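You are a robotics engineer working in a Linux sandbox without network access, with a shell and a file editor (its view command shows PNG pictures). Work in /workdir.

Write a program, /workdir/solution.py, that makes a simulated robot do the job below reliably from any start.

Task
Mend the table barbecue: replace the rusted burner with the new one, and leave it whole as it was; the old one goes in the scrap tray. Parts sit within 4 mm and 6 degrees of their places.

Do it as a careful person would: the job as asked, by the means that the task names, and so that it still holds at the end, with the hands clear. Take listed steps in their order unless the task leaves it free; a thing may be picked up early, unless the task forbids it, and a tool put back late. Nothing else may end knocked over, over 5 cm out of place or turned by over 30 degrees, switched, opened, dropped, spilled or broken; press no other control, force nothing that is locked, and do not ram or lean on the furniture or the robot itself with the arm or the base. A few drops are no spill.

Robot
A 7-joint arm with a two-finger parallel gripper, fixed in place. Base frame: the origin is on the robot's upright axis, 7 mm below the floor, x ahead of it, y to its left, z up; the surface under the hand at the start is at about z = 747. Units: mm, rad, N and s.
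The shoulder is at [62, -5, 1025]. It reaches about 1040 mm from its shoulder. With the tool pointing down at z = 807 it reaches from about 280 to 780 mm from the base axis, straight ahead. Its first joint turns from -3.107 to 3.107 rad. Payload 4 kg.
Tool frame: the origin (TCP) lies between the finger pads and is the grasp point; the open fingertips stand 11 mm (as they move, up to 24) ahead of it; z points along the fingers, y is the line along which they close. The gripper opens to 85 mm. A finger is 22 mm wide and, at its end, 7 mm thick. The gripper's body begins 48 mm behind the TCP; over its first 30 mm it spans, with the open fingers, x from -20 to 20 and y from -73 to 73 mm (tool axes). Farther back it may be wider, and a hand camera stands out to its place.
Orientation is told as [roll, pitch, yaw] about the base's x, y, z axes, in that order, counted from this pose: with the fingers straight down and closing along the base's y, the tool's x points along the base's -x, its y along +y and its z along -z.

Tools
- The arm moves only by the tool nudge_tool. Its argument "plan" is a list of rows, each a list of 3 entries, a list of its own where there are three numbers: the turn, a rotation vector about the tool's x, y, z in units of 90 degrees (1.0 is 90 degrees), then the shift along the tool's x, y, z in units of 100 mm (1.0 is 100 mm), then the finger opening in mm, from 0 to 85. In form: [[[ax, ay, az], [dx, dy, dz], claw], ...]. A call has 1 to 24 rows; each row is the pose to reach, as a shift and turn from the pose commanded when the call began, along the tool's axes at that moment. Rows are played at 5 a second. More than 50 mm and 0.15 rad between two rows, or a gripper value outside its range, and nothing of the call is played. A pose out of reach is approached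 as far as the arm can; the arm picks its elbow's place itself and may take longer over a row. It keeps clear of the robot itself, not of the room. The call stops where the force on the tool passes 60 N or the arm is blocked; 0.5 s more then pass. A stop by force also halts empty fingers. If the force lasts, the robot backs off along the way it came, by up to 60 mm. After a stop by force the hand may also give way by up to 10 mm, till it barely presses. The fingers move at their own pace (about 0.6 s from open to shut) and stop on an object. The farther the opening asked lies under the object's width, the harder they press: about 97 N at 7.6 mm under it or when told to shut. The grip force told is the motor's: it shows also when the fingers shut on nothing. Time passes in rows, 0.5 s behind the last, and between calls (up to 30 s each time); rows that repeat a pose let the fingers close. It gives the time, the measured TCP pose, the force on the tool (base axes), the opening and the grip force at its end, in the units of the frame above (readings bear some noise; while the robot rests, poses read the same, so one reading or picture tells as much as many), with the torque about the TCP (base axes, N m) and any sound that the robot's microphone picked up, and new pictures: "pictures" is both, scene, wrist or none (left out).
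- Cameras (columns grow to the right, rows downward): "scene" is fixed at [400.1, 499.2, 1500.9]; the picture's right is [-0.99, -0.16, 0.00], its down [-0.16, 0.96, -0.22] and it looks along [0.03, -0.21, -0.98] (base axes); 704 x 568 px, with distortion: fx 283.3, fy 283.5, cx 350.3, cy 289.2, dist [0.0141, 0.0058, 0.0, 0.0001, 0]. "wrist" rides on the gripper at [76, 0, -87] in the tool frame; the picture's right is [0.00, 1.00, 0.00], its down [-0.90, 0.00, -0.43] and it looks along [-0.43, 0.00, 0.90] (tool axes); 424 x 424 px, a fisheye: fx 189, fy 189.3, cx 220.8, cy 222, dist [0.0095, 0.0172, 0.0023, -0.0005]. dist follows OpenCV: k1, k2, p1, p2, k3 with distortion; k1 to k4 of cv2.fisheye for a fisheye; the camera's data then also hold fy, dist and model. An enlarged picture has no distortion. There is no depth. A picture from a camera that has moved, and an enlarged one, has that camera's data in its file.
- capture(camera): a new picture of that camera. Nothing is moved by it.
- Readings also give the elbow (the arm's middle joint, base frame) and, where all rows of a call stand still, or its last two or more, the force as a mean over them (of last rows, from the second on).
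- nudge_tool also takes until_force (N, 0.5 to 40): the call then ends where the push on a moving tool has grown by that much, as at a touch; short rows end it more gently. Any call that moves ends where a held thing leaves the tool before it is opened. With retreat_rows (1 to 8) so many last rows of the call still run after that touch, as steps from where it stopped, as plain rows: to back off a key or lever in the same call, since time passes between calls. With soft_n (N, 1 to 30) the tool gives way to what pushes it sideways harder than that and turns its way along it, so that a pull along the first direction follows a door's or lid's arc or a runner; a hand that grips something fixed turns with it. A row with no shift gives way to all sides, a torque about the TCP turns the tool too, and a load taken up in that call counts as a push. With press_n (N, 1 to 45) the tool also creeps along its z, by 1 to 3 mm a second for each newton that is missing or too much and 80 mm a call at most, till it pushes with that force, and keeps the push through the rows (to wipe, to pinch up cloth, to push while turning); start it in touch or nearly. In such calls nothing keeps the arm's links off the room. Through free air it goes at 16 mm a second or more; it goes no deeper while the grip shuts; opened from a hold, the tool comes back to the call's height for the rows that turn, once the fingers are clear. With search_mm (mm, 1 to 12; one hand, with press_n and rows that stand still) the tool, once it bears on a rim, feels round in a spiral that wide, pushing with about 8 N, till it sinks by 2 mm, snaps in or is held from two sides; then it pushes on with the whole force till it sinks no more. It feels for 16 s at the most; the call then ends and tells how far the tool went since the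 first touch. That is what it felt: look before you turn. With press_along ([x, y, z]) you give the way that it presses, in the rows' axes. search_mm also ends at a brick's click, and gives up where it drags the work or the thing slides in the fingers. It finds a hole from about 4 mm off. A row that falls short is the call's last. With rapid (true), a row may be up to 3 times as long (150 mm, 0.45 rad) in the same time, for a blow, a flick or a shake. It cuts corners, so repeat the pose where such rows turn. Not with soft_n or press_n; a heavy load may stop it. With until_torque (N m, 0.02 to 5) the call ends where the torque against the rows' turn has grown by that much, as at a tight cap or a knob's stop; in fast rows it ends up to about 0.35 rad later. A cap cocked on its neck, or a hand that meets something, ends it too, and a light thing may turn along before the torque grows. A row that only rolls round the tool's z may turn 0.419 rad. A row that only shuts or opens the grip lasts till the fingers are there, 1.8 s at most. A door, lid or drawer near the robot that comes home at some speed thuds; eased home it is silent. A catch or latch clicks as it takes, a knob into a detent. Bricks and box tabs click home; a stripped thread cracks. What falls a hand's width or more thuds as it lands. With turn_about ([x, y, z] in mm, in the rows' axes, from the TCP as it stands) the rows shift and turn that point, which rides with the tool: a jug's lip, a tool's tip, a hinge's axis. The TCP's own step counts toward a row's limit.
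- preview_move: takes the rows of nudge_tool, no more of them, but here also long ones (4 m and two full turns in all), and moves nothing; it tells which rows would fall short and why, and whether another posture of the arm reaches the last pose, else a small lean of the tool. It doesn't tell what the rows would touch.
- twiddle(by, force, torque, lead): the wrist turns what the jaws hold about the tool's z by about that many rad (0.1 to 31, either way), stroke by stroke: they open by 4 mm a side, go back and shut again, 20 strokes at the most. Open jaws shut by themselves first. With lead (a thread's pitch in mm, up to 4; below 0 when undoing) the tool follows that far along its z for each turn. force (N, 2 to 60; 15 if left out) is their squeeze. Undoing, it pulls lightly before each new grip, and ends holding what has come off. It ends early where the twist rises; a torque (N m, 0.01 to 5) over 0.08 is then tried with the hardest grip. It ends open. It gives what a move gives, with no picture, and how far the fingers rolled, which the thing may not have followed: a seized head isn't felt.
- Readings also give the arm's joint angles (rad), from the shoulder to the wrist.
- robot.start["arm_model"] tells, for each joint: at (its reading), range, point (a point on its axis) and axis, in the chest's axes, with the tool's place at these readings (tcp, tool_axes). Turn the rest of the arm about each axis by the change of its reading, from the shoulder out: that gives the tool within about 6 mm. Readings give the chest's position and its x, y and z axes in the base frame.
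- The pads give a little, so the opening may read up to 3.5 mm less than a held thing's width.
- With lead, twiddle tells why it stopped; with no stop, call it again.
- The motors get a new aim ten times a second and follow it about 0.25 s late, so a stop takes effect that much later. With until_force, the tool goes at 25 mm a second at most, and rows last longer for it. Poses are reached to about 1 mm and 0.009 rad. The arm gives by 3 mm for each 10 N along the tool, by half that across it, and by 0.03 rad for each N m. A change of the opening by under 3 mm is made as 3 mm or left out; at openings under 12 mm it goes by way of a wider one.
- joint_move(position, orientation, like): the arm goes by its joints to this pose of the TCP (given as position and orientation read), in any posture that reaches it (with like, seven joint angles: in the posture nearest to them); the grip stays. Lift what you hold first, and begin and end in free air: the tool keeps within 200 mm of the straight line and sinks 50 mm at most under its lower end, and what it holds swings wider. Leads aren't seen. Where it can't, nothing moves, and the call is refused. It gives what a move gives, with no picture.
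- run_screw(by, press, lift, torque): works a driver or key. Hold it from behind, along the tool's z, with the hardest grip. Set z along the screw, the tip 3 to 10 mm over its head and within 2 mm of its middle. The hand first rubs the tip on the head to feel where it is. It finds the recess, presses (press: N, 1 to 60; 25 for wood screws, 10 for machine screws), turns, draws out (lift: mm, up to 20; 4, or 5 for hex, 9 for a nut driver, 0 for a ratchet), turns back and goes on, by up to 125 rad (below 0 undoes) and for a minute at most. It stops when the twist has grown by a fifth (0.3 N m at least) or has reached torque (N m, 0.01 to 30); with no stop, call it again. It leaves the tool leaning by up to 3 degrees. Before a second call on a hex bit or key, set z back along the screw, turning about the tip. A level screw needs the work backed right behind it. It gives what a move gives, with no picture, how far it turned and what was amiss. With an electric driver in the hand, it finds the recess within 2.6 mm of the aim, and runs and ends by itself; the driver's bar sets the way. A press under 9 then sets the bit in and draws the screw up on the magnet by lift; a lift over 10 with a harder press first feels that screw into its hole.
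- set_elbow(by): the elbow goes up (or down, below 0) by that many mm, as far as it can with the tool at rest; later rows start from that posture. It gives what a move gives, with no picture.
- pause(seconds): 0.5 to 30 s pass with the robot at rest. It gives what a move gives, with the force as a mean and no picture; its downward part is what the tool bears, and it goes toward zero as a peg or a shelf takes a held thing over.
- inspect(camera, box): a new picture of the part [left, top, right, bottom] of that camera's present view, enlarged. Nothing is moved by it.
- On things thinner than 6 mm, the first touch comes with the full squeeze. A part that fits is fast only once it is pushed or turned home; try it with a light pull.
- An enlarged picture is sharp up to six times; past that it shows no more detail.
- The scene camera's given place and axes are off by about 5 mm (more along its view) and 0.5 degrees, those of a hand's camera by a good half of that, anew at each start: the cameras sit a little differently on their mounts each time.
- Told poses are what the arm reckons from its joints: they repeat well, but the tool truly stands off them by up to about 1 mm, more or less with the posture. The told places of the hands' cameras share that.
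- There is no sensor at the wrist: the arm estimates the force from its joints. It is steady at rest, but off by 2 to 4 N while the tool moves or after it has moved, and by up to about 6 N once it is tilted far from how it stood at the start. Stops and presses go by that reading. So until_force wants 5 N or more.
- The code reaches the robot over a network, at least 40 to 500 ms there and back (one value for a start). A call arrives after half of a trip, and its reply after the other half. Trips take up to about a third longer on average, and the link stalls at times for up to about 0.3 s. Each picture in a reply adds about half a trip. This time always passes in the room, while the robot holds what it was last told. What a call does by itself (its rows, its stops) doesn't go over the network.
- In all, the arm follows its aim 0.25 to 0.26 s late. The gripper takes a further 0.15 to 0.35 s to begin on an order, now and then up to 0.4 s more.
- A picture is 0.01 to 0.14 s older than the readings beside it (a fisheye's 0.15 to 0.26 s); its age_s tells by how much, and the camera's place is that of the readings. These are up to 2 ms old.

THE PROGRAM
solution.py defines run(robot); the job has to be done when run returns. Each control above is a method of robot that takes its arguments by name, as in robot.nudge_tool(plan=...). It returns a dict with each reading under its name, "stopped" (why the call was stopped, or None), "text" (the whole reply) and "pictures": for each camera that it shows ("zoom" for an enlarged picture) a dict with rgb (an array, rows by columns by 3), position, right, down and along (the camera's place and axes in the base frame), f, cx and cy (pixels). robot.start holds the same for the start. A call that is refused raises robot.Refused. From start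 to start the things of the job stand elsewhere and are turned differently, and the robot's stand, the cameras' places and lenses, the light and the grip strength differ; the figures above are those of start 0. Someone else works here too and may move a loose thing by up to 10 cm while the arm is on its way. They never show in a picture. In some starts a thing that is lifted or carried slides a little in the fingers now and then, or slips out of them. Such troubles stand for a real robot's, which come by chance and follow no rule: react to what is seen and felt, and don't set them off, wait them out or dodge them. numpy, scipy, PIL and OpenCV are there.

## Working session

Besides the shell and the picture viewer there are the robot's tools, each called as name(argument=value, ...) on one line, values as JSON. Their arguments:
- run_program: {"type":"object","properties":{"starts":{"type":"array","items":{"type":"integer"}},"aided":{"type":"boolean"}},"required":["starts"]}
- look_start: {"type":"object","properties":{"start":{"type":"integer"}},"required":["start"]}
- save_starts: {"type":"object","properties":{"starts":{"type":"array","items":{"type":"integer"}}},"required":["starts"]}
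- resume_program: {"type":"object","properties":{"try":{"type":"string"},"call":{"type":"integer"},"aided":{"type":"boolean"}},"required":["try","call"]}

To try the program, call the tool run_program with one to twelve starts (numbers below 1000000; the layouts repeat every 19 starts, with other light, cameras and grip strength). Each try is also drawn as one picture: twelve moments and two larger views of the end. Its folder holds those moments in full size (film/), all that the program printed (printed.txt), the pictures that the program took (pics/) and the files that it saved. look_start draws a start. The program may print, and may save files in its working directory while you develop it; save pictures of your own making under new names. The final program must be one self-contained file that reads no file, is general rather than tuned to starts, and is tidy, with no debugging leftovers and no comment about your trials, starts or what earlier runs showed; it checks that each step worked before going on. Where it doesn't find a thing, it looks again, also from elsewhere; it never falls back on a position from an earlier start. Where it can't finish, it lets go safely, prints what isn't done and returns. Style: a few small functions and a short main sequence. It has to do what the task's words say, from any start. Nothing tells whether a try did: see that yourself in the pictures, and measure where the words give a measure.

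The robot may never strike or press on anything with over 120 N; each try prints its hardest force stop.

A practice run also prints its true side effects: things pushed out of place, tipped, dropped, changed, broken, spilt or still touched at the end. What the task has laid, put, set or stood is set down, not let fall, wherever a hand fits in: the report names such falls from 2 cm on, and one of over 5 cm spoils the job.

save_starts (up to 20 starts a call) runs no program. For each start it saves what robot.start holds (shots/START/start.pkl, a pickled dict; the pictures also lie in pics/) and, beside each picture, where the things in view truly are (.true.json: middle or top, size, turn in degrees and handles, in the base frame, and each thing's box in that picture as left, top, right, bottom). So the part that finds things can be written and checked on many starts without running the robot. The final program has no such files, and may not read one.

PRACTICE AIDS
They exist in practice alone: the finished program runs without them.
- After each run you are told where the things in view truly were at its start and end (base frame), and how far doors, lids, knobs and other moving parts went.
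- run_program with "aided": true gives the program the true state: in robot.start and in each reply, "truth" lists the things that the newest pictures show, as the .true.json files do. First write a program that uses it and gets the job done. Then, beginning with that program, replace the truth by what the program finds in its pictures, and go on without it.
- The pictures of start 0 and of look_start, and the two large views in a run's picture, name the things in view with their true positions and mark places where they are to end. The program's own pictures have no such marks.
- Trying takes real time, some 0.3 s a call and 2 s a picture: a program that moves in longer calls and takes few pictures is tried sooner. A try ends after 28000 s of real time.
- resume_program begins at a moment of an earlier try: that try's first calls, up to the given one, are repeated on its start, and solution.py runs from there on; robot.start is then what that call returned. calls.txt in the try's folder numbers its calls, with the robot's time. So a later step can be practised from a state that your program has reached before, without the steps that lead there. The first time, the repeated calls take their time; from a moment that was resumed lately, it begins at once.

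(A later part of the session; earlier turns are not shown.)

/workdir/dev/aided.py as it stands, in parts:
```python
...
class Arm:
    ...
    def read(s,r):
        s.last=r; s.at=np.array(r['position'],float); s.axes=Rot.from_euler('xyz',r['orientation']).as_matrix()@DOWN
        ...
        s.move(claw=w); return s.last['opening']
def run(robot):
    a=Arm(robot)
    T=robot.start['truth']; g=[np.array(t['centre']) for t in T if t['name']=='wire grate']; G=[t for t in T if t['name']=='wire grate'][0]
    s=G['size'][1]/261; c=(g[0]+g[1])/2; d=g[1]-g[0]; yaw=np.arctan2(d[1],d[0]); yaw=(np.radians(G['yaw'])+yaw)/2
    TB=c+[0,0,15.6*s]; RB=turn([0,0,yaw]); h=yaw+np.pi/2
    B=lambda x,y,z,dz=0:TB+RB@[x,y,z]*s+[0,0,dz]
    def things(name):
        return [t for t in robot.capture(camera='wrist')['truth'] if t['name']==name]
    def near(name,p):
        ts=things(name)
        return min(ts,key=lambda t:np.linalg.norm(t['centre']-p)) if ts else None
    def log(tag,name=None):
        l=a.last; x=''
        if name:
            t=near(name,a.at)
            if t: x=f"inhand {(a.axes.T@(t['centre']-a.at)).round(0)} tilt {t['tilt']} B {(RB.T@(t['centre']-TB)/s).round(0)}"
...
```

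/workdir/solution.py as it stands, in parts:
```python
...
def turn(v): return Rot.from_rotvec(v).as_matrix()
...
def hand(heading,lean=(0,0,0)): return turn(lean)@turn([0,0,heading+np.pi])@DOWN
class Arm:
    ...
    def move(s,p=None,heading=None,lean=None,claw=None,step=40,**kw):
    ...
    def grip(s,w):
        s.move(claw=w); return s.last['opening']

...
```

```bash
cd /workdir; head -52 runs/014_start0/printed.txt | cut -c1-170; echo; head -66 runs/014_start2/printed.txt | cut -c1-170
```

```text
cal [ 40. -76. 124.] [-0.1  0.1 -0. ] [1.531, 0.271, 0.239, 1.868, 0.218, 0.667, -0.677]
cal [114.  -8. 124.] [-0.   0.2 -0.1] [0.599, 0.569, -0.351, 1.421, -0.23, 1.145, 1.19]
cal [-28.  -7. 128.] [0.1 0.3 0.3] [1.585, 0.859, 0.461, 0.841, -0.03, 1.656, -1.662]
cal [ 41.  28. 141.] [-0.1 -0.7 -0.7] [1.061, 1.044, -0.14, 0.377, -0.003, 2.047, -0.368]
see grate 26.1 [90.  0. 54.] F [0. 1. 0.] M [-0.1  0.   0.1] o 85.1  inhand [ 0. -0. 64.] tilt 0 yaw 0 B [ 90.   0. -16.]
at grate 30.2 [90.  1.  9.] F [-2. -0.  4.] M [ 0.1 -0.3  0. ] o 36.7  
took grate 31.8 [90.  1.  9.] F [-2.  2.  6.] M [-0.5 -0.3  0. ] o 26.3  inhand [-2.  2. 22.] tilt 0 yaw 0 B [ 92.  -1. -16.]
over grate 36.8 [-88.   0.  38.] F [-1. -0. -4.] M [ 0.  -0.2  0.2] o 26.3  inhand [-1.  1. 22.] tilt 0 yaw 0 B [-86.  -2.  14.]
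put grate 40.0 [-90.   2.  21.] F [-1. -0.  2.] M [ 0.1 -0.3  0. ] o 26.3  
left grate 43.5 [-89.   2.  68.] F [-1. -0. -1.] M [ 0.  -0.2 -0. ] o 36.4  inhand [-1.  2. 64.] tilt 0 yaw 0 B [-87.   1.  -2.]
see tent 45.9 [90. -0. 53.] F [-1.  1.  0.] M [ 0.  -0.2 -0. ] o 36.4  inhand [-0.  0. 81.] tilt 0 yaw 0 B [ 90.   0. -35.]
at tent 49.6 [ 90.  -0. -33.] F [-2.  0.  0.] M [ 0.  -0.4 -0.1] o 64.4  
took tent 51.6 [ 90.  -0. -33.] F [-1.  1. -2.] M [ 0.1 -0.1 -0. ] o 51.5  inhand [0. 1. 2.] tilt 0 yaw 0 B [ 91.   0. -35.]
over tent 56.8 [-101.    0.   35.] F [-0.  1. -2.] M [-0.1 -0.   0.1] o 51.5  inhand [-0.  2.  1.] tilt 0 yaw 0 B [-99.  -0.  34.]
put tent 60.0 [-101.    1.   17.] F [-1.  0.  1.] M [ 0.1 -0.3  0.1] o 51.5  
left tent 62.8 [-101.    0.   65.] F [-1.  0. -1.] M [-0.1 -0.1 -0.1] o 60.5  inhand [-0.  1. 46.] tilt 0 yaw 0 B [-100.   -0.   15.]
see pin 72.9 [90. 99. 10.] F [-2. -0. -0.] M [ 0.  -0.2  0.2] o 23.5  inhand [ 3. -0. 67.] tilt 0 yaw 0 B [ 90.  97. -63.]
at pin 77.1 [ 90. 101. -21.] F [-1. -1.  0.] M [ 0.1 -0.2  0.1] o 23.5 S 
took pin 78.7 [ 89. 101. -21.] F [-4. -0. -0.] M [ 0.2 -0.   0. ] o 12.9  inhand [ 4. -1. 38.] tilt 1 yaw 0 B [ 90.  97. -63.]
pulled 81.5 [88. 97. -3.] F [ -1.  -1. -20.] M [ 0.2 -0.1 -0.1] o 12.9  inhand [ 3. -2. 38.] tilt 0 yaw 0 B [ 90.  92. -45.]
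[0.747, 1.038, -0.773, 0.99, 0.656, 1.354, 2.539]
[144, 266]
STOP 84.4 stopped in row 4: the arm was blocked (hand on something outside); the commanded pose is now the measured one
over pin 91.5 [ 192. -153.   64.] F [-1.  0. -2.] M [ 0.2 -0.   0.1] o 12.9  inhand [ 0.  1. 38.] tilt 11 yaw -132 B [ 181. -144.   26.]
put pin 93.3 [ 191. -152.   61.] F [ 0.  0. -1.] M [-0.   0.   0.1] o 12.9 S 
left pin 96.3 [ 205. -163.  106.] F [-0.  1. -2.] M [ 0.  -0.1  0.1] o 23.2  inhand [-71.  82. 196.] tilt 90 yaw -35 B [ 260.  -97. -123.]
[0.098, 0.133, -0.621, 2.128, -0.349, 0.693, 1.11]
see old 100.9 [90. -8. 20.] F [-2. -1. -1.] M [ 0.1 -0.4  0. ] o 23.2  inhand [-1.  0. 82.] tilt 0 yaw -1 B [ 90. -10. -69.]
at old 105.0 [ 90.  -9. -51.] F [-1. -0.  0.] M [-0.  -0.4  0.1] o 36.1  
took old 106.4 [ 90.  -9. -51.] F [-2.  0.  0.] M [-0.1 -0.4  0. ] o 17.6  inhand [-1.  1. 17.] tilt 0 yaw 0 B [ 90. -10. -69.]
slid 108.6 [ 90.  12. -51.] F [-1. -0. -1.] M [-0.1 -0.  -0.2] o 17.6  
free 111.5 [ 90.   1. -19.] F [-2. -0. -2.] M [ 0.1 -0.3 -0. ] o 17.6  inhand [-1.  1. 16.] tilt 1 yaw 0 B [ 91.   0. -36.]
STOP 113.5 stopped in row 4: the held thing left the tool; the commanded pose is now the measured one
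tray [ 419.  -12. -111.] -33.0
tray [ 419.  -12. -111.] -33.0
over old 124.5 [419. -13. -48.] F [-1.  1. -0.] M [ 0.  -0.1  0. ] o 0.0  
put old 128.1 [418. -12. -99.] F [-1.  0. -1.] M [-0.1 -0.1  0.2] o 0.0  
left old 131.2 [418. -13. -48.] F [-1. -0. -2.] M [ 0.1 -0.3 -0.1] o 36.1  
new [ 219.   30. -119.] -42.0 0
new [ 219.   30. -119.] -42.0 0
drag 33.17750260069716 22.165908787264176 0.16568193336493975
at drag 149.6 [228.  31. -95.] F [-1.  1. -0.] M [ 0.  -0.2  0.2] o 26.0  
took drag 151.1 [230.  34. -87.] F [ 1.  1. 11.] M [-0.1  0.   0.1] o 0.0  inhand [-2.  0. 32.] tilt 0 yaw 3 B [ 217.   32. -119.]
STOP 153.0 stopped in row 2: the held thing left the tool; the commanded pose is now the measured one
dragged 153.0 [244.  31. -95.] F [-2.  1. -2.] M [-0.1 -0.3  0.1] o 0.0 S 
new [ 211.   30. -119.] -41.0 0
new [ 211.   30. -119.] -41.0 0
drag 26.106434788831674 26.32663796035994 -1.3059809305235806
at drag 173.0 [222.  31. -94.] F [-2.  0. -1.] M [ 0.  -0.3  0. ] o 24.9  
took drag 174.4 [224.  33. -88.] F [-1.  1.  8.] M [-0.2 -0.3  0.1] o 0.0  inhand [-1. -0. 32.] tilt 0 yaw 4 B [ 208.   31. -119.]
dragged 177.8 [282.  31. -94.] F [-1.  0. -1.] M [ 0.  -0.2 -0.1] o 0.0  
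new [ 212.   31. -119.] -39.0 41

cal [ 41. -74. 121.] [ 0.7 -0.2 -0.2] [1.66, 0.332, 0.005, 1.805, 0.421, 0.764, -1.084]
cal [112.  -7. 122.] [-0.   0.4  0.2] [0.686, 0.546, -0.597, 1.562, -0.098, 0.97, 0.901]
cal [-26.  -7. 125.] [ 0.5 -0.1 -0.1] [1.709, 0.934, 0.257, 0.679, 0.066, 1.77, -1.887]
cal [ 39.  28. 139.] [-0.3  0.2 -0.3] [1.265, 0.998, -0.134, 0.503, -0.066, 1.946, -0.534]
see grate 27.4 [89.  1. 55.] F [ 0.  0. -1.] M [-0.1  0.2  0. ] o 85.1  inhand [-0.  0. 66.] tilt 0 yaw 0 B [ 90.   0. -16.]
at grate 31.9 [90.  0.  5.] F [-0.  0. -1.] M [-0.1  0.   0. ] o 37.1  
took grate 33.7 [90.  0.  4.] F [-0.  1. -0.] M [-0.4 -0.2 -0.1] o 26.9  inhand [-0. -0. 19.] tilt 0 yaw 0 B [ 90.   0. -16.]
over grate 39.1 [-88.  -1.  37.] F [ 0. -0. -6.] M [-0.   0.1  0. ] o 26.9  inhand [ 0. -1. 19.] tilt 0 yaw 0 B [-88.  -0.  18.]
put grate 41.3 [-87.  -0.  18.] F [-0.  1. -6.] M [-0.2  0.  -0.1] o 26.9  
left grate 44.3 [-87.   1.  66.] F [ 0.  2. -2.] M [-0.3  0.2 -0.1] o 37.1  inhand [-0.  0. 65.] tilt 0 yaw 0 B [-87.   1.  -3.]
see tent 46.8 [90. -1. 55.] F [-0.  0. -2.] M [-0.1  0.  -0.1] o 37.1  inhand [ 1. -0. 85.] tilt 0 yaw 0 B [ 90.   0. -36.]
at tent 50.7 [ 90.  -1. -33.] F [-0.  1. -1.] M [-0.3  0.1  0.1] o 65.9  
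took tent 52.5 [ 90.  -0. -32.] F [-0.  1.  1.] M [-0.5  0.   0.1] o 52.8  inhand [ 0. -0.  3.] tilt 0 yaw 0 B [ 90.   0. -36.]
over tent 57.8 [-100.    0.   34.] F [ 0.  0. -2.] M [-0.1  0.1  0. ] o 52.8  inhand [ 1. -0.  3.] tilt 0 yaw 0 B [-100.    1.   31.]
put tent 60.1 [-101.    1.   18.] F [1. 0. 2.] M [ 0.3  0.  -0.1] o 52.8  
left tent 63.6 [-101.   -0.   64.] F [ 0. -0. -1.] M [-0.   0.2 -0. ] o 61.6  inhand [ 1. -3. 47.] tilt 5 yaw 0 B [-103.    1.   13.]
see pin 73.3 [ 90. 100.  10.] F [-1.  1. -1.] M [-0.2  0.   0.1] o 23.7  inhand [ 2.  0. 68.] tilt 0 yaw 0 B [ 90.  98. -63.]
at pin 77.7 [ 90. 101. -21.] F [-0.  1. -0.] M [-0.2  0.1  0.1] o 23.7 S 
took pin 79.2 [ 90. 101. -21.] F [-0.  1. -1.] M [-0.2 -0.   0. ] o 12.8  inhand [ 4. -0. 39.] tilt 1 yaw 0 B [ 90.  97. -63.]
pulled 82.0 [ 94.  96. -20.] F [  1.   3. -24.] M [ 0.2 -0.  -0.1] o 12.8  inhand [ 3.  0. 39.] tilt 1 yaw 0 B [ 94.  92. -62.]
[0.937, 1.035, -0.764, 1.093, 0.661, 1.274, 2.339]
[184, 223]
over pin 91.5 [ 195. -150.   61.] F [-0.  0. -0.] M [-0.1 -0.   0. ] o 13.1 S inhand [-2. -1. 39.] tilt 9 yaw -134 B [ 184. -140.   22.]
put pin 93.3 [ 195. -150.   61.] F [ 0. -1. -1.] M [0.  0.2 0.1] o 13.1 S 
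left pin 96.3 [ 209. -163.  105.] F [-2.  0. -2.] M [-0.1 -0.2 -0.1] o 23.2  inhand [-171.   41.  159.] tilt 90 yaw -116 B [ 311. -205. -123.]
[0.41, 0.007, -0.649, 2.281, -0.405, 0.548, 0.878]
see old 101.2 [90. -7. 21.] F [-1.  0.  0.] M [-0.2 -0.   0. ] o 23.2  inhand [-14.   5.  84.] tilt 0 yaw -3 B [ 95. -22. -69.]
at old 105.4 [ 91.  -9. -52.] F [ 0. -0. -1.] M [ 0.   0.1 -0. ] o 36.0  
took old 107.0 [ 93.  -7. -52.] F [ 3.  1. -1.] M [-0.1 -0.1 -0.2] o 17.9  inhand [-14.  -0.  16.] tilt 0 yaw -1 B [ 92. -22. -69.]
slid 109.3 [ 90.  11. -52.] F [ 3. -1. -0.] M [-0.2  0.   0.2] o 17.6  
free 112.2 [ 89.   1. -22.] F [ -0.   1. -12.] M [-0.8  0.   0. ] o 17.6  inhand [-13.  -1.  14.] tilt 8 yaw 0 B [ 88. -14. -36.]
tray [ 397.   -6. -111.] -52.0
tray [ 397.   -6. -111.] -52.0
over old 126.0 [396.  -6. -51.] F [ 1.  1. -3.] M [-0.1  0.2  0. ] o 17.9  inhand [-10.  -0.   9.] tilt 23 yaw -9 B [393. -16. -61.]
put old 130.0 [399.   5. -74.] F [ 1.  0. -4.] M [-0.   0.1 -0. ] o 17.9 S 
left old 133.1 [399.   5. -25.] F [ 0.  1. -1.] M [-0.3  0.  -0. ] o 36.0  inhand [-15.   2.  84.] tilt 41 yaw -13 B [ 398.  -10. -115.]
new [ 240.   44. -119.] 137.0 0
new [ 240.   44. -119.] 137.0 0
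drag 53.79282728099958 10.725483472034213 4.233105208618503
at drag 156.6 [247.  45. -98.] F [4. 1. 2.] M [-0.1  0.6  0. ] o 25.9  
took drag 158.1 [246.  45. -99.] F [3. 1. 3.] M [-0.2  0.4  0.1] o 18.9  inhand [ 1.  1. 20.] tilt 0 yaw 179 B [ 241.   44. -119.]
dragged 160.4 [272.  45. -99.] F [-0.  1. -3.] M [-0.2 -0.  -0. ] o 18.9  
new [ 268.   44. -119.] 137.0 0
low new 170.9 [267.  43. -39.] F [ 0.  0. -1.] M [-0.1  0.1  0. ] o 30.7  inhand [-1. -1. 75.] tilt 0 yaw 179 B [ 268.   44. -119.]
at new 174.6 [ 268.   43. -102.] F [-1.  1. -1.] M [-0.2  0.1 -0.1] o 30.7  
took new 176.1 [ 268.   43. -101.] F [-1.  2. -1.] M [-0.1  0.  -0. ] o 17.6  inhand [-0. -0. 17.] tilt 0 yaw 179 B [ 268.   44. -119.]
[0.552, 1.004, -0.803, 1.592, 0.859, 0.932, 2.299]
above new 187.0 [91.  1. 55.] F [-1.  1. -3.] M [-0.2  0.1 -0. ] o 17.6  inhand [-1. -0. 17.] tilt 3 yaw 0 B [90. -1. 37.]
in 191.0 [ 90.   2. -16.] F [-0.  1.  0.] M [ 0.3 -0.  -0. ] o 17.6  
down 194.0 [ 91.   7. -26.] F [ 0.  1. -3.] M [-0.1  0.1 -0.1] o 17.9 S inhand [-2. -1. 15.] tilt 15 yaw 0 B [ 90.   5. -41.]
on 196.1 [ 91.   5. -26.] F [-0. -0. -3.] M [-0.1  0.  -0. ] o 17.9 S inhand [-2. -0. 15.] tilt 15 yaw 0 B [ 91.   2. -42.]
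left new 199.7 [91.  5. 20.] F [-0.  1. -1.] M [-0.2  0.1 -0. ] o 36.0  inhand [-13.  -0.  83.] tilt 0 yaw 1 B [ 91.  -9. -69.]
see pin2 206.4 [ 196. -142.   80.] F [-1.  1. -1.] M [-0.3 -0.   0. ] o 25.9  
at pin2 210.6 [ 187. -143.   33.] F [-1. -0. -0.] M [-0.  -0.  -0.1] o 25.9  
took pin2 212.1 [ 188. -142.   33.] F [-0.  0. -0.] M [-0.1  0.  -0.1] o 0.0  
above 221.6 [ 90. 100.  11.] F [ 2. -4. 14.] M [ 0. -0.  0.] o 0.0  
probe 225.2 [ 91. 100.  11.] F [ 1. -2.  3.] M [ 0.   0.  -0.1] o 0.0 S 
probe 227.9 [ 89. 102.  11.] F [ 1. -1.  2.] M [-0.   0.3 -0.1] o 0.0 S 
probe 230.6 [ 90. 101.  11.] F [ 0. -1.  1.] M [ 0.1  0.2 -0.1] o 0.0 S 
probe 233.3 [ 91. 102.  11.] F [ 0. -1.  0.] M [ 0. -0. -0.] o 0.0 S 
probe 236.0 [ 89. 102.  11.] F [ 1. -1. -1.] M [ 0.1  0.2 -0. ] o 0.0 S 
pinned 238.2 [ 89. 102.  11.] F [ 0. -0.  1.] M [-0.1  0.1 -0.1] o 0.0 S 
left pin2 241.8 [ 89. 102.  59.] F [-2.  0. -3.] M [ 0.  -0.2 -0.1] o 22.7  inhand [ 287. -208.  169.] tilt 90 yaw -116 B [ 311. -205. -123.]
see tent2 250.8 [-100.    0.   75.] F [-0.  1. -2.] M [-0.2  0.1 -0.1] o 22.7  inhand [-3.  4. 57.] tilt 5 yaw -3 B [-96.  -3.  13.]
at tent2 255.0 [-96.  -2.  17.] F [-1. -0.  3.] M [ 0.1  0.1 -0.1] o 62.1  
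took tent2 256.8 [-96.  -2.  18.] F [-1. -1.  7.] M [ 0.  -0.2 -0.4] o 53.6  inhand [-0. -1.  4.] tilt 5 yaw -2 B [-97.  -2.  13.]
```

```bash
cd /workdir && cat > dev/rec.py <<'E'
import pickle,numpy as np,cv2,sys
from PIL import Image,ImageDraw
def load(run):
    R=pickle.load(open(f'/workdir/runs/{run}/rec.pkl','rb'))
    for r in R:
        if 'png' in r: r['cam']={k:(np.array(v,float) if isinstance(v,list) else v) for k,v in r['cam'].items()}; r['cam']['rgb']=cv2.imdecode(r['png'],1)
    return R
def mont(ims,labels,cols=5,k=.9,out='/workdir/pics/a.png'):
    ims=[Image.fromarray(np.uint8(np.clip(i,0,255))) for i in ims]; ims=[i.resize((int(i.width*k),int(i.height*k)),Image.LANCZOS).convert('RGB') for i in ims]
    w=max(i.width for i in ims);h=max(i.height for i in ims); W=Image.new('RGB',(w*cols,h*((len(ims)+cols-1)//cols)))
    for j,(im,f) in enumerate(zip(ims,labels)):
        ImageDraw.Draw(im).text((2,2),str(f),fill=(255,255,0)); W.paste(im,(w*(j%cols),h*(j//cols)))
    W.save(out)
if __name__=='__main__':
    ims=[];L=[]
    for run in sys.argv[1].split(','):
        R=load(run)
        for i,r in enumerate(R):
            if 'png' in r and any(r['tag']==t or t==str(i) or (t[-1]=='*' and r['tag'].startswith(t[:-1])) for t in sys.argv[2].split(',')): ims.append(r['cam']['rgb']); L.append(f"{run} {i} {r['tag']}")
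    mont(ims,L,int(sys.argv[3]) if len(sys.argv)>3 else 5,float(sys.argv[4]) if len(sys.argv)>4 else .9)
E
python3 dev/rec.py 014_start0,014_start2 "see pin,see pin z,took pin,pulled,pulled z,over pin" 6 .75; sed -n 53,70p runs/014_start0/printed.txt | cut -c1-170; sed -n 38,58p runs/014_start2/calls.txt | tr '\n' ';'
```

```text
new [ 212.   31. -119.] -39.0 41
drag 26.813541570018227 25.90296704235883 -1.153633291197772
at drag 198.5 [224.  33. -94.] F [ 0. -0.  0.] M [ 0.1 -0.   0. ] o 24.9  
took drag 199.8 [224.  32. -94.] F [-1.  0. -1.] M [ 0.2 -0.1  0.1] o 0.0  inhand [  0. -10.  30.] tilt 8 yaw 7 B [ 200.   30. -119.]
dragged 203.2 [282.  32. -92.] F [-1. -0. -0.] M [ 0.1 -0.2 -0.1] o 0.0  
low new 214.9 [223.  31. -21.] F [ 0. -0. -0.] M [ 0.1 -0.1  0. ] o 30.8 S inhand [  1. -20.  91.] tilt 0 yaw 7 B [ 202.   30. -119.]
STOP 216.8 stopped in row 2: the force on the tool passed its limit at 68 N (the readings are from after the stop); the commanded pose is now the measured one
at new 218.1 [223.  34. -22.] F [-1. -0. -0.] M [ 0.  -0.2 -0.1] o 30.8 S 
took new 219.5 [222.  34. -22.] F [-1.  1.  0.] M [-0.1 -0.1  0.1] o 0.0  inhand [ -3. -18.  89.] tilt 0 yaw 7 B [ 202.   30. -119.]
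[0.785, 0.744, -0.089, 1.443, 0.054, 0.941, 0.014]
above new 225.3 [90.  0. 55.] F [-1. -0. -1.] M [ 0.1 -0.2 -0. ] o 0.0  inhand [ 27. 101. 160.] tilt 0 yaw 7 B [ 202.   30. -119.]
in 229.2 [ 89.   0. -19.] F [-1.  0. -2.] M [-0.  -0.2  0. ] o 0.0  
down 232.3 [ 88.  12. -39.] F [-3. -1.  2.] M [ 0.3 -0.2 -0. ] o 0.0 S inhand [ 16. 104.  74.] tilt 0 yaw 7 B [ 202.   30. -119.]
on 234.8 [ 89.  -6. -49.] F [-6.  5.  1.] M [-0.  -0.3 -0. ] o 0.0  inhand [ 32. 104.  64.] tilt 0 yaw 7 B [ 202.   30. -119.]
left new 239.2 [91. -9. -2.] F [-1.  0. -2.] M [ 0.1 -0.2 -0.1] o 36.1  inhand [ 36. 102. 107.] tilt 0 yaw 7 B [ 202.   30. -119.]
see pin2 245.9 [ 210. -140.   79.] F [-1. -0. -1.] M [ 0.1 -0.3 -0. ] o 26.0  inhand [-52. 120. 144.] tilt 90 yaw -35 B [ 260.  -97. -123.]
at pin2 250.2 [ 189. -143.   33.] F [-0.  1. -1.] M [ 0.  -0.1  0.2] o 26.0  
took pin2 251.6 [ 188. -142.   34.] F [-1.  0. -2.] M [ 0.  -0.1  0. ] o 0.0  inhand [-51. 120.  98.] tilt 90 yaw -35 B [ 260.  -97. -123.]
38 60.1 s nudge_tool;39 62.0 s nudge_tool;40 63.6 s nudge_tool;41 63.9 s capture;42 65.1 s nudge_tool;43 70.7 s nudge_tool;44 72.1 s nudge_tool;45 73.3 s nudge_tool;46 73.6 s capture;47 74.1 s inspect;48 75.3 s nudge_tool;49 77.7 s nudge_tool;50 79.2 s nudge_tool;51 79.5 s capture;52 82.0 s nudge_tool;53 82.3 s capture;54 82.8 s inspect;55 84.7 s nudge_tool;56 89.5 s nudge_tool;57 91.5 s nudge_tool;58 91.8 s capture;
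```

View /workdir/pics/a.png

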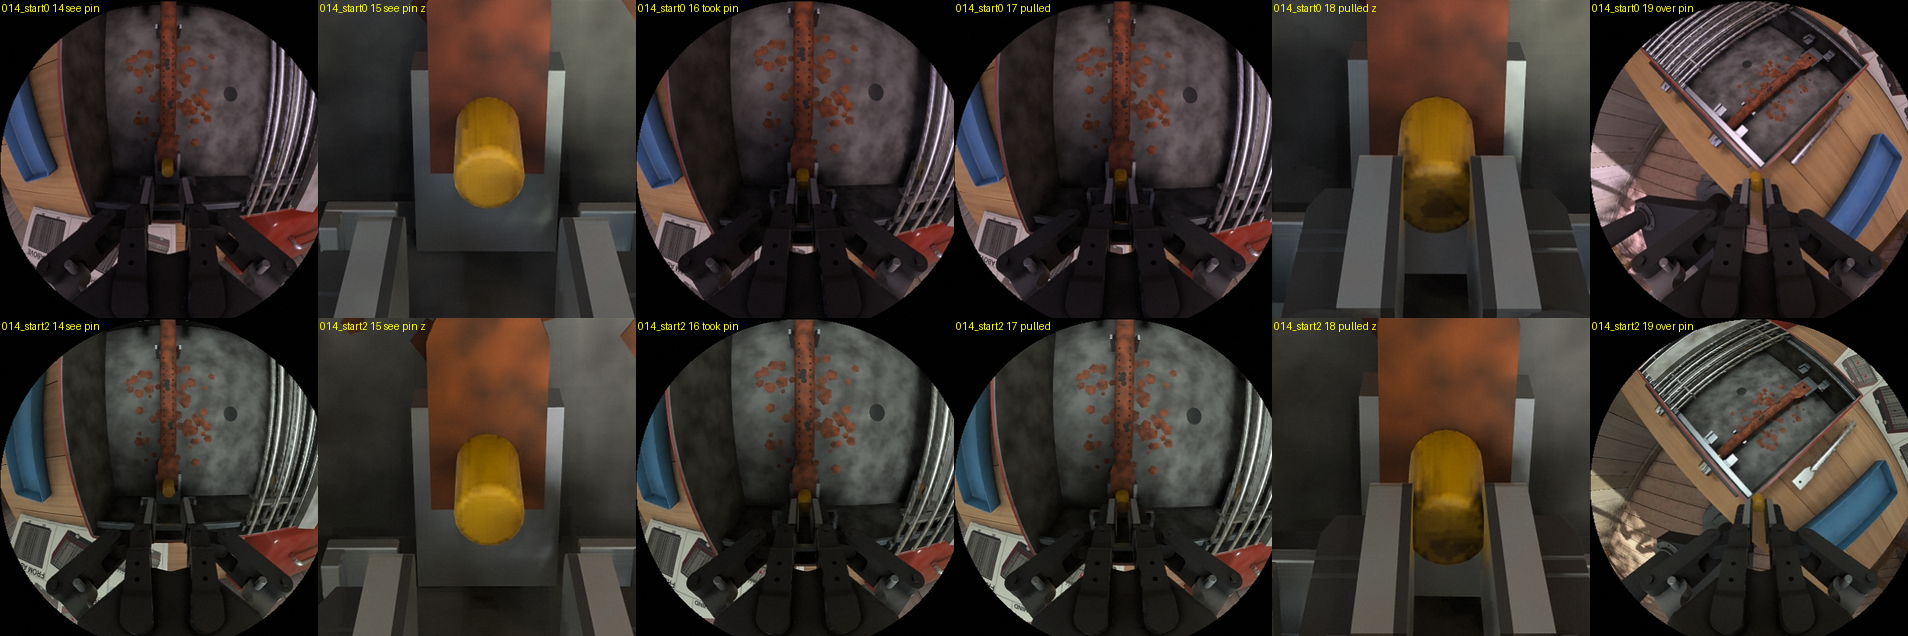

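```bash
cd /workdir && python3 - <<'E'
src=open('dev/aided.py').read()
head=src[:src.index('def run(robot):')]
open('dev/head.py','w').write(head)
open('solution.py','w').write(head+'''
def run(robot):
    a=Arm(robot); a.claw=0; p0=a.at.copy(); R0=a.axes.copy()
    for i in range(12):
        r=robot.nudge_tool(plan=[[[0,0,0],[0,0,-.03],0]],pictures='none'); a.read(r)
        print(i,(R0.T@(a.at-p0)).round(1),(R0.T@r['contact_force']).round(0),r['moment'],Rot.from_matrix(R0.T@a.axes).as_rotvec().round(3),r['opening'],r['stopped'])
    print(r['text'][:600])
''')
E
```

```text
(no output)
```

resume_program(try="014_start2", call=51, aided=true)

```text
start 2: the program ran to its end; ended at 92 s after 12 calls; force stops 0; side effects: tg pin is still touched; picture: runs/015_start2/film.png
truly, at the start (base frame, mm): burner middle [317.0, 450.0, 745.0], turned 137.0 degrees; flame tent middle [60.0, 625.0, 823.0], turned -42.0 degrees; flame tent middle [185.0, 513.0, 823.0], turned -42.0 degrees; wire grate middle [60.0, 625.0, 842.0], turned -42.0 degrees; wire grate middle [185.0, 513.0, 842.0], turned -42.0 degrees; scrap top [395.0, 317.0, 740.0], turned -52.0 degrees; second barbecue dial middle [86.0, 403.0, 793.0], turned to 0.0 degrees (shut 0.0, open 90.0); table barbecue middle [119.0, 565.0, 796.0], turned -42.0 degrees; first barbecue dial middle [-39.0, 515.0, 793.0], turned to 0.0 degrees (shut 0.0, open 90.0); scrap tray middle [395.0, 317.0, 753.0], turned -52.0 degrees
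truly, at the end (base frame, mm): burner middle [55.0, 617.0, 792.0], turned -43.0 degrees; flame tent middle [61.0, 623.0, 823.0], turned -43.0 degrees; flame tent middle [52.0, 631.0, 869.0], turned -43.0 degrees; wire grate middle [61.0, 623.0, 842.0], turned -43.0 degrees; wire grate middle [62.0, 621.0, 854.0], turned -43.0 degrees; burner pin middle [245.0, 574.0, 798.0], turned -42.0 degrees; rusted burner middle [178.0, 502.0, 792.0], turned -43.0 degrees; scrap top [395.0, 317.0, 740.0], turned -52.0 degrees; table barbecue middle [118.0, 561.0, 796.0], turned -43.0 degrees; scrap tray middle [395.0, 317.0, 753.0], turned -52.0 degrees; leaflet middle [572.0, 605.0, 876.0], turned -45.0 degrees
truly, parts that move: second barbecue dial turns from 0 (shut) to 90 (open) degrees: 0 at the start, 0 to 0 on the way, 0 at the end; first barbecue dial turns from 0 (shut) to 90 (open) degrees: 0 at the start, 0 to 0 on the way, 0 at the end
0 [0. 0. 0.] [-2.  1.  7.] [-0.06, 0.07, 0.04] [-0.002  0.     0.   ] 12.8 None
1 [0. 0. 0.] [-2.  2. 15.] [0.0, 0.06, 0.04] [-0.002  0.     0.   ] 12.8 None
2 [0. 0. 0.] [-3.  2. 20.] [0.04, 0.03, 0.04] [-0.002  0.     0.   ] 12.8 None
3 [ 0.7 -0.7 -0.1] [-2.  0. 23.] [0.1, 0.05, 0.04] [ 0.     0.004 -0.   ] 12.8 None
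4 [ 0.8 -0.6 -0.2] [-4. -0. 23.] [0.13, -0.01, 0.05] [ 0.002  0.008 -0.   ] 12.8 None
5 [ 1.7 -1.3 -0.2] [-4. -1. 24.] [0.06, 0.03, 0.07] [ 0.002  0.011 -0.   ] 12.8 None
6 [ 2.1 -1.5 -0.3] [-4. -1. 23.] [0.04, 0.09, 0.1] [ 0.003  0.014 -0.   ] 12.8 None
7 [ 3.3 -1.6 -0.4] [-6. -2. 23.] [0.0, 0.09, 0.06] [0.005 0.02  0.002] 12.8 None
8 [ 3.6 -1.9 -0.4] [-5. -1. 23.] [-0.02, 0.03, 0.08] [ 0.005  0.025 -0.   ] 12.8 None
9 [ 4.7 -3.  -0.5] [-6. -3. 23.] [0.03, 0.11, 0.09] [0.009 0.028 0.001] 12.8 None
10 [ 4.3 -2.9 -0.5] [ 0. -4.  0.] [-0.26, 0.2, 0.01] [0.011 0.037 0.004] 12.8 stopped in row 1: the arm was blocked; the commanded pose is now the measured one
11 [ 4.3 -3.  -0.5] [-1. -2.  4.] [-0.14, 0.18, -0.01] [0.009 0.034 0.002] 12.8 None
t: 92.2
position: [247.4, 577.3, 837.1]
orientation: [-0.014, 0.03, 0.834]
contact_force: [2.2, -0.6, -3.8]
moment: [-0.14, 0.18, -0.01]
opening: 12.8
grip_force: 61.6
joint angles: [0.948, 1.038, -0.756, 1.082, 0.66, 1.281, 2.34]
elbow: [276.0, 289.0, 1242.0]
joints allow a turn about the tool's z of: [6.109, -0.873]
chest position: [0.1, 0.2, 1024.8]
chest axes: [[1.0, 0.0, -0.0001], [0.0, 1.0, -0.0001], [0.0001, 0.0001, 1.0]]
stops so far: 1
```

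```bash
cd /workdir && python3 - <<'E'
import sys; sys.path.insert(0,'dev')
from rec import *
r=load('014_start2')[14]; print(r['TB'],r['yaw'],r['s'],[t for t in r['truth'] if 'pin' in t['name']])
head=open('dev/head.py').read()
open('solution.py','w').write(head+f'''
def run(robot):
    a=Arm(robot); a.claw=23; TB=np.array({r['TB'].tolist()}); yaw={r['yaw']}; s={r['s']}; RB=turn([0,0,yaw]); h=yaw+np.pi/2
    B=lambda x,y,z,dz=0:TB+RB@[x,y,z]*s+[0,0,dz]
    a.move(B(90,96,-84)-hand(a.heading)@[-4,0,32+18*s],step=8,until_force=10); a.grip(0); print(a.last['contact_force'],a.last['opening'],RB.T@(a.at-TB)/s)
    p0=a.at.copy(); R0=a.axes.copy()
    for i in range(10):
        r=robot.nudge_tool(plan=[[[0,0,0],[0,0,-.02],0]],pictures='none'); a.read(r)
        print(i,(R0.T@(a.at-p0)).round(1),(R0.T@r['contact_force']).round(0),r['moment'],Rot.from_matrix(R0.T@a.axes).as_rotvec().round(3),r['opening'],r['stopped'])
    print([t for t in robot.capture(camera='wrist')['truth'] if 'pin' in t['name']])
''')
E
```

```text
[122.5        569.         856.58390805] -0.7318195211309756 0.9348659003831418 [{'name': 'burner pin', 'centre': [246.0, 581.0, 798.0], 'size': [13.0, 13.0, 41.0], 'yaw': -42.0, 'tilt': 0, 'foot_top_z': [777.0, 818.0]}]
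```

resume_program(try="014_start2", call=47, aided=true)

```text
start 2: the program ran to its end; ended at 89 s after 13 calls; force stops 0; side effects: tg pin is still touched; picture: runs/016_start2/film.png
truly, at the start (base frame, mm): burner middle [317.0, 450.0, 745.0], turned 137.0 degrees; flame tent middle [60.0, 625.0, 823.0], turned -42.0 degrees; flame tent middle [185.0, 513.0, 823.0], turned -42.0 degrees; wire grate middle [60.0, 625.0, 842.0], turned -42.0 degrees; wire grate middle [185.0, 513.0, 842.0], turned -42.0 degrees; scrap top [395.0, 317.0, 740.0], turned -52.0 degrees; second barbecue dial middle [86.0, 403.0, 793.0], turned to 0.0 degrees (shut 0.0, open 90.0); table barbecue middle [119.0, 565.0, 796.0], turned -42.0 degrees; first barbecue dial middle [-39.0, 515.0, 793.0], turned to 0.0 degrees (shut 0.0, open 90.0); scrap tray middle [395.0, 317.0, 753.0], turned -52.0 degrees
truly, at the end (base frame, mm): burner middle [55.0, 618.0, 792.0], turned -42.0 degrees; flame tent middle [60.0, 624.0, 823.0], turned -42.0 degrees; flame tent middle [51.0, 632.0, 869.0], turned -42.0 degrees; wire grate middle [60.0, 624.0, 842.0], turned -42.0 degrees; wire grate middle [62.0, 622.0, 854.0], turned -42.0 degrees; burner pin middle [122.0, 690.0, 798.0], turned -42.0 degrees; burner pin middle [246.0, 577.0, 798.0], turned -42.0 degrees; rusted burner middle [179.0, 504.0, 792.0], turned -42.0 degrees; scrap top [395.0, 317.0, 740.0], turned -52.0 degrees; table barbecue middle [119.0, 563.0, 796.0], turned -42.0 degrees; scrap tray middle [395.0, 317.0, 753.0], turned -52.0 degrees; leaflet middle [572.0, 605.0, 876.0], turned -45.0 degrees
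truly, parts that move: second barbecue dial turns from 0 (shut) to 90 (open) degrees: 0 at the start, 0 to 0 on the way, 0 at the end; first barbecue dial turns from 0 (shut) to 90 (open) degrees: 0 at the start, 0 to 0 on the way, 0 at the end
[1.1, 0.3, 0.2] 13.1 [ 90.30156824  92.03618248 -31.00327869]
0 [-0.1  0.1 -0. ] [-2. -0.  2.] [-0.05, 0.26, 0.06] [0. 0. 0.] 13.1 None
1 [-0.1  0.1 -0. ] [-2.  0.  7.] [-0.05, 0.26, 0.07] [ 0.     0.002 -0.   ] 13.1 None
2 [-0.1 -0.  -0. ] [-3.  1. 13.] [-0.04, 0.27, 0.07] [ 0.     0.002 -0.   ] 13.1 None
3 [-0.1 -0.  -0.1] [-3.  1. 16.] [-0.04, 0.28, 0.08] [ 0.     0.004 -0.   ] 13.1 None
4 [-0.2  0.1 -0.1] [-4.  1. 19.] [-0.01, 0.26, 0.08] [ 0.     0.004 -0.   ] 13.1 None
5 [ 0.7 -0.5 -0.2] [-4. -0. 22.] [-0.14, 0.34, 0.08] [ 0.     0.008 -0.   ] 13.1 None
6 [ 0.7 -0.3 -0.3] [-5. -1. 23.] [-0.16, 0.29, 0.09] [0.002 0.009 0.002] 13.1 None
7 [ 1.1 -0.7 -0.4] [-4. -1. 23.] [-0.15, 0.22, 0.04] [0.003 0.013 0.002] 13.1 None
8 [ 1.5 -0.8 -0.2] [-4. -2. 23.] [-0.12, 0.19, 0.06] [0.003 0.017 0.002] 13.1 None
9 [ 2.3 -1.7 -0.4] [-5. -2. 23.] [-0.04, 0.15, 0.02] [0.003 0.018 0.002] 13.1 None
[{'name': 'burner pin', 'centre': [122.0, 690.0, 798.0], 'size': [13.0, 13.0, 41.0], 'yaw': -42.0, 'tilt': 0, 'foot_top_z': [777.0, 818.0]}, {'name': 'burner pin', 'centre': [246.0, 577.0, 798.0], 'size': [13.0, 13.0, 41.0], 'yaw': -42.0, 'tilt': 1, 'foot_top_z': [777.0, 819.0]}]
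```

```bash
cd /workdir && python3 - <<'E'
s=open('solution.py').read()
s=s[:s.index('    for i in range(10):')]+'''
    def go(rot,dz,**kw):
        n=max(1,int(abs(rot)/.1))
        r=robot.nudge_tool(plan=[[[0,0,rot/(np.pi/2)*(k+1)/n],[0,0,dz/100*(k+1)/n],0] for k in range(n)],pictures='none',turn_about=[-4,0,0],**kw); a.read(r)
        print(rot,dz,(R0.T@(a.at+a.axes@[-4,0,0]-p0-R0@[-4,0,0])).round(1),(R0.T@r['contact_force']).round(0),r['moment'],Rot.from_matrix(R0.T@a.axes).as_rotvec().round(3),r['opening'],r['stopped'])
    go(0,-4)
    go(.4,0); go(-.4,0); go(.4,-3); go(-.4,0); go(.4,-3); go(-.4,0); go(.4,-3); go(-.4,0)
    print([t for t in robot.capture(camera='wrist')['truth'] if 'pin' in t['name']])
'''
open('solution.py','w').write(s)
E
```

```text
(no output)
```

resume_program(try="014_start2", call=47, aided=true)

```text
start 2: the program ran to its end; ended at 93 s after 12 calls; force stops 0; side effects: tg pin is still touched; picture: runs/017_start2/film.png
truly, at the start (base frame, mm): burner middle [317.0, 450.0, 745.0], turned 137.0 degrees; flame tent middle [60.0, 625.0, 823.0], turned -42.0 degrees; flame tent middle [185.0, 513.0, 823.0], turned -42.0 degrees; wire grate middle [60.0, 625.0, 842.0], turned -42.0 degrees; wire grate middle [185.0, 513.0, 842.0], turned -42.0 degrees; scrap top [395.0, 317.0, 740.0], turned -52.0 degrees; second barbecue dial middle [86.0, 403.0, 793.0], turned to 0.0 degrees (shut 0.0, open 90.0); table barbecue middle [119.0, 565.0, 796.0], turned -42.0 degrees; first barbecue dial middle [-39.0, 515.0, 793.0], turned to 0.0 degrees (shut 0.0, open 90.0); scrap tray middle [395.0, 317.0, 753.0], turned -52.0 degrees
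truly, at the end (base frame, mm): burner middle [55.0, 619.0, 792.0], turned -42.0 degrees; flame tent middle [60.0, 625.0, 823.0], turned -42.0 degrees; flame tent middle [51.0, 633.0, 869.0], turned -42.0 degrees; wire grate middle [60.0, 625.0, 842.0], turned -42.0 degrees; wire grate middle [61.0, 623.0, 854.0], turned -42.0 degrees; burner pin middle [121.0, 692.0, 798.0], turned -42.0 degrees; burner pin middle [246.0, 579.0, 801.0], turned -42.0 degrees; rusted burner middle [180.0, 506.0, 792.0], turned -42.0 degrees; scrap top [395.0, 317.0, 740.0], turned -52.0 degrees; table barbecue middle [119.0, 564.0, 796.0], turned -42.0 degrees; scrap tray middle [395.0, 317.0, 753.0], turned -52.0 degrees; leaflet middle [572.0, 605.0, 876.0], turned -45.0 degrees
truly, parts that move: second barbecue dial turns from 0 (shut) to 90 (open) degrees: 0 at the start, 0 to 0 on the way, 0 at the end; first barbecue dial turns from 0 (shut) to 90 (open) degrees: 0 at the start, 0 to 0 on the way, 0 at the end
[0.6, 1.2, 1.1] 13.1 [ 90.15861204  92.19534109 -31.43114754]
0 -4 [-0.1  0.1  0. ] [-3.  1.  6.] [0.03, 0.13, 0.06] [-0.     0.002  0.   ] 13.1 None
0.4 0 [-0.2  0.  -0.3] [-4. -0.  7.] [0.34, 0.29, 0.04] [0.003 0.003 0.393] 13.1 None
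-0.4 0 [-0.2  0.3 -0.5] [-3.  2.  7.] [0.16, 0.07, -0.03] [ 0.005  0.005 -0.001] 13.1 None
0.4 -3 [-0.1  0.3 -0.8] [-5.  2. 10.] [0.15, 0.09, 0.08] [0.002 0.003 0.397] 13.1 None
-0.4 0 [-0.1  0.1 -1.1] [-4.  2. 12.] [0.17, 0.1, 0.01] [0.003 0.005 0.   ] 13.1 None
0.4 -3 [ 0.1  0.  -1.6] [-6.  1. 13.] [0.42, 0.34, 0.07] [-0.001  0.005  0.396] 13.1 None
-0.4 0 [-0.2 -0.2 -2.1] [-5.  2. 14.] [0.09, 0.17, -0.09] [0.    0.004 0.004] 13.1 None
0.4 -3 [ 1.1 -0.5 -2.7] [-6.  3. 16.] [0.09, 0.07, -0.02] [0.005 0.004 0.4  ] 13.1 None
-0.4 0 [ 1.  -0.8 -3.4] [-5.  2. 15.] [-0.12, 0.28, 0.0] [0.003 0.007 0.   ] 13.1 None
[{'name': 'burner pin', 'centre': [121.0, 692.0, 798.0], 'size': [13.0, 13.0, 41.0], 'yaw': -42.0, 'tilt': 0, 'foot_top_z': [777.0, 818.0]}, {'name': 'burner pin', 'centre': [246.0, 579.0, 801.0], 'size': [13.0, 13.0, 41.0], 'yaw': -42.0, 'tilt': 1, 'foot_top_z': [780.0, 822.0]}]
```

```bash
cd /workdir && python3 - <<'E'
import sys; sys.path.insert(0,'dev')
from rec import *
from scipy.spatial.transform import Rotation as Rot
R=load('014_start0')
for i,r in enumerate(R[10:45],10):
    RB=Rot.from_rotvec([0,0,r['yaw']]).as_matrix()
    print(i,r['tag'],[((RB.T@(t['centre']-r['TB'])/r['s']).round(0).tolist(),t['tilt']) for t in r['truth'] if t['name']=='flame tent'])
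E
python3 dev/rec.py 014_start0 "0,1,2,3,4,5,19,20,22,24,25,26,28,29,30" 5 .9
```

```text
10 see tent [([-90.0, -0.0, -35.0], 0), ([90.0, 0.0, -35.0], 0)]
11 took tent [([-90.0, -0.0, -35.0], 0), ([91.0, 0.0, -35.0], 0)]
12 over tent [([-90.0, -0.0, -35.0], 0), ([-99.0, -0.0, 34.0], 0)]
13 left tent [([-90.0, -0.0, -35.0], 0), ([-100.0, -0.0, 15.0], 0)]
14 see pin [([-90.0, -0.0, -35.0], 0), ([-100.0, -0.0, 15.0], 0)]
15 see pin z [([-90.0, -0.0, -35.0], 0), ([-100.0, -0.0, 15.0], 0)]
16 took pin [([-90.0, -0.0, -35.0], 0), ([-100.0, -0.0, 15.0], 0)]
17 pulled [([-90.0, -8.0, -27.0], 5), ([-100.0, -12.0, 25.0], 5)]
18 pulled z [([-90.0, -8.0, -25.0], 5), ([-100.0, -12.0, 25.0], 5)]
19 over pin [([-90.0, -2.0, -35.0], 0), ([34.0, -520.0, -885.0], 159)]
20 left pin [([-90.0, -2.0, -35.0], 0), ([34.0, -520.0, -885.0], 159)]
21 left pin z [([-90.0, -2.0, -35.0], 0), ([34.0, -520.0, -885.0], 159)]
22 see old [([-90.0, -2.0, -35.0], 0), ([34.0, -520.0, -885.0], 159)]
23 took old [([-90.0, -2.0, -35.0], 0), ([34.0, -520.0, -885.0], 159)]
24 free [([-90.0, -2.0, -35.0], 0), ([34.0, -520.0, -885.0], 159)]
25 tray [([-90.0, -2.0, -35.0], 0), ([34.0, -520.0, -885.0], 159)]
26 tray [([-90.0, -2.0, -35.0], 0), ([34.0, -520.0, -885.0], 159)]
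27 over old [([-90.0, -2.0, -35.0], 0), ([34.0, -520.0, -885.0], 159)]
28 left old [([-90.0, -2.0, -35.0], 0), ([34.0, -520.0, -885.0], 159)]
29 see new [([-90.0, -2.0, -35.0], 0), ([34.0, -520.0, -885.0], 159)]
30 see new [([-90.0, -2.0, -35.0], 0), ([34.0, -520.0, -885.0], 159)]
31 took drag [([-90.0, -2.0, -35.0], 0), ([34.0, -520.0, -885.0], 159)]
32 see new [([-90.0, -2.0, -35.0], 0), ([34.0, -520.0, -885.0], 159)]
33 see new [([-90.0, -2.0, -35.0], 0), ([34.0, -520.0, -885.0], 159)]
34 took drag [([-90.0, -2.0, -35.0], 0), ([34.0, -520.0, -885.0], 159)]
35 see new [([-90.0, -2.0, -35.0], 0), ([34.0, -520.0, -885.0], 159)]
36 see new [([-90.0, -2.0, -35.0], 0), ([34.0, -520.0, -885.0], 159)]
37 took drag [([-90.0, -2.0, -35.0], 0), ([34.0, -520.0, -885.0], 159)]
38 low new [([-90.0, -2.0, -35.0], 0), ([34.0, -520.0, -885.0], 159)]
39 took new [([-90.0, -2.0, -35.0], 0), ([34.0, -520.0, -885.0], 159)]
40 above new [([-90.0, -2.0, -35.0], 0), ([34.0, -520.0, -885.0], 159)]
41 down [([-90.0, -2.0, -35.0], 0), ([34.0, -520.0, -885.0], 159)]
42 on [([-90.0, -2.0, -35.0], 0), ([34.0, -520.0, -885.0], 159)]
43 left new [([-90.0, -2.0, -35.0], 0), ([34.0, -520.0, -885.0], 159)]
44 left new z [([-90.0, -2.0, -35.0], 0), ([34.0, -520.0, -885.0], 159)]
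```

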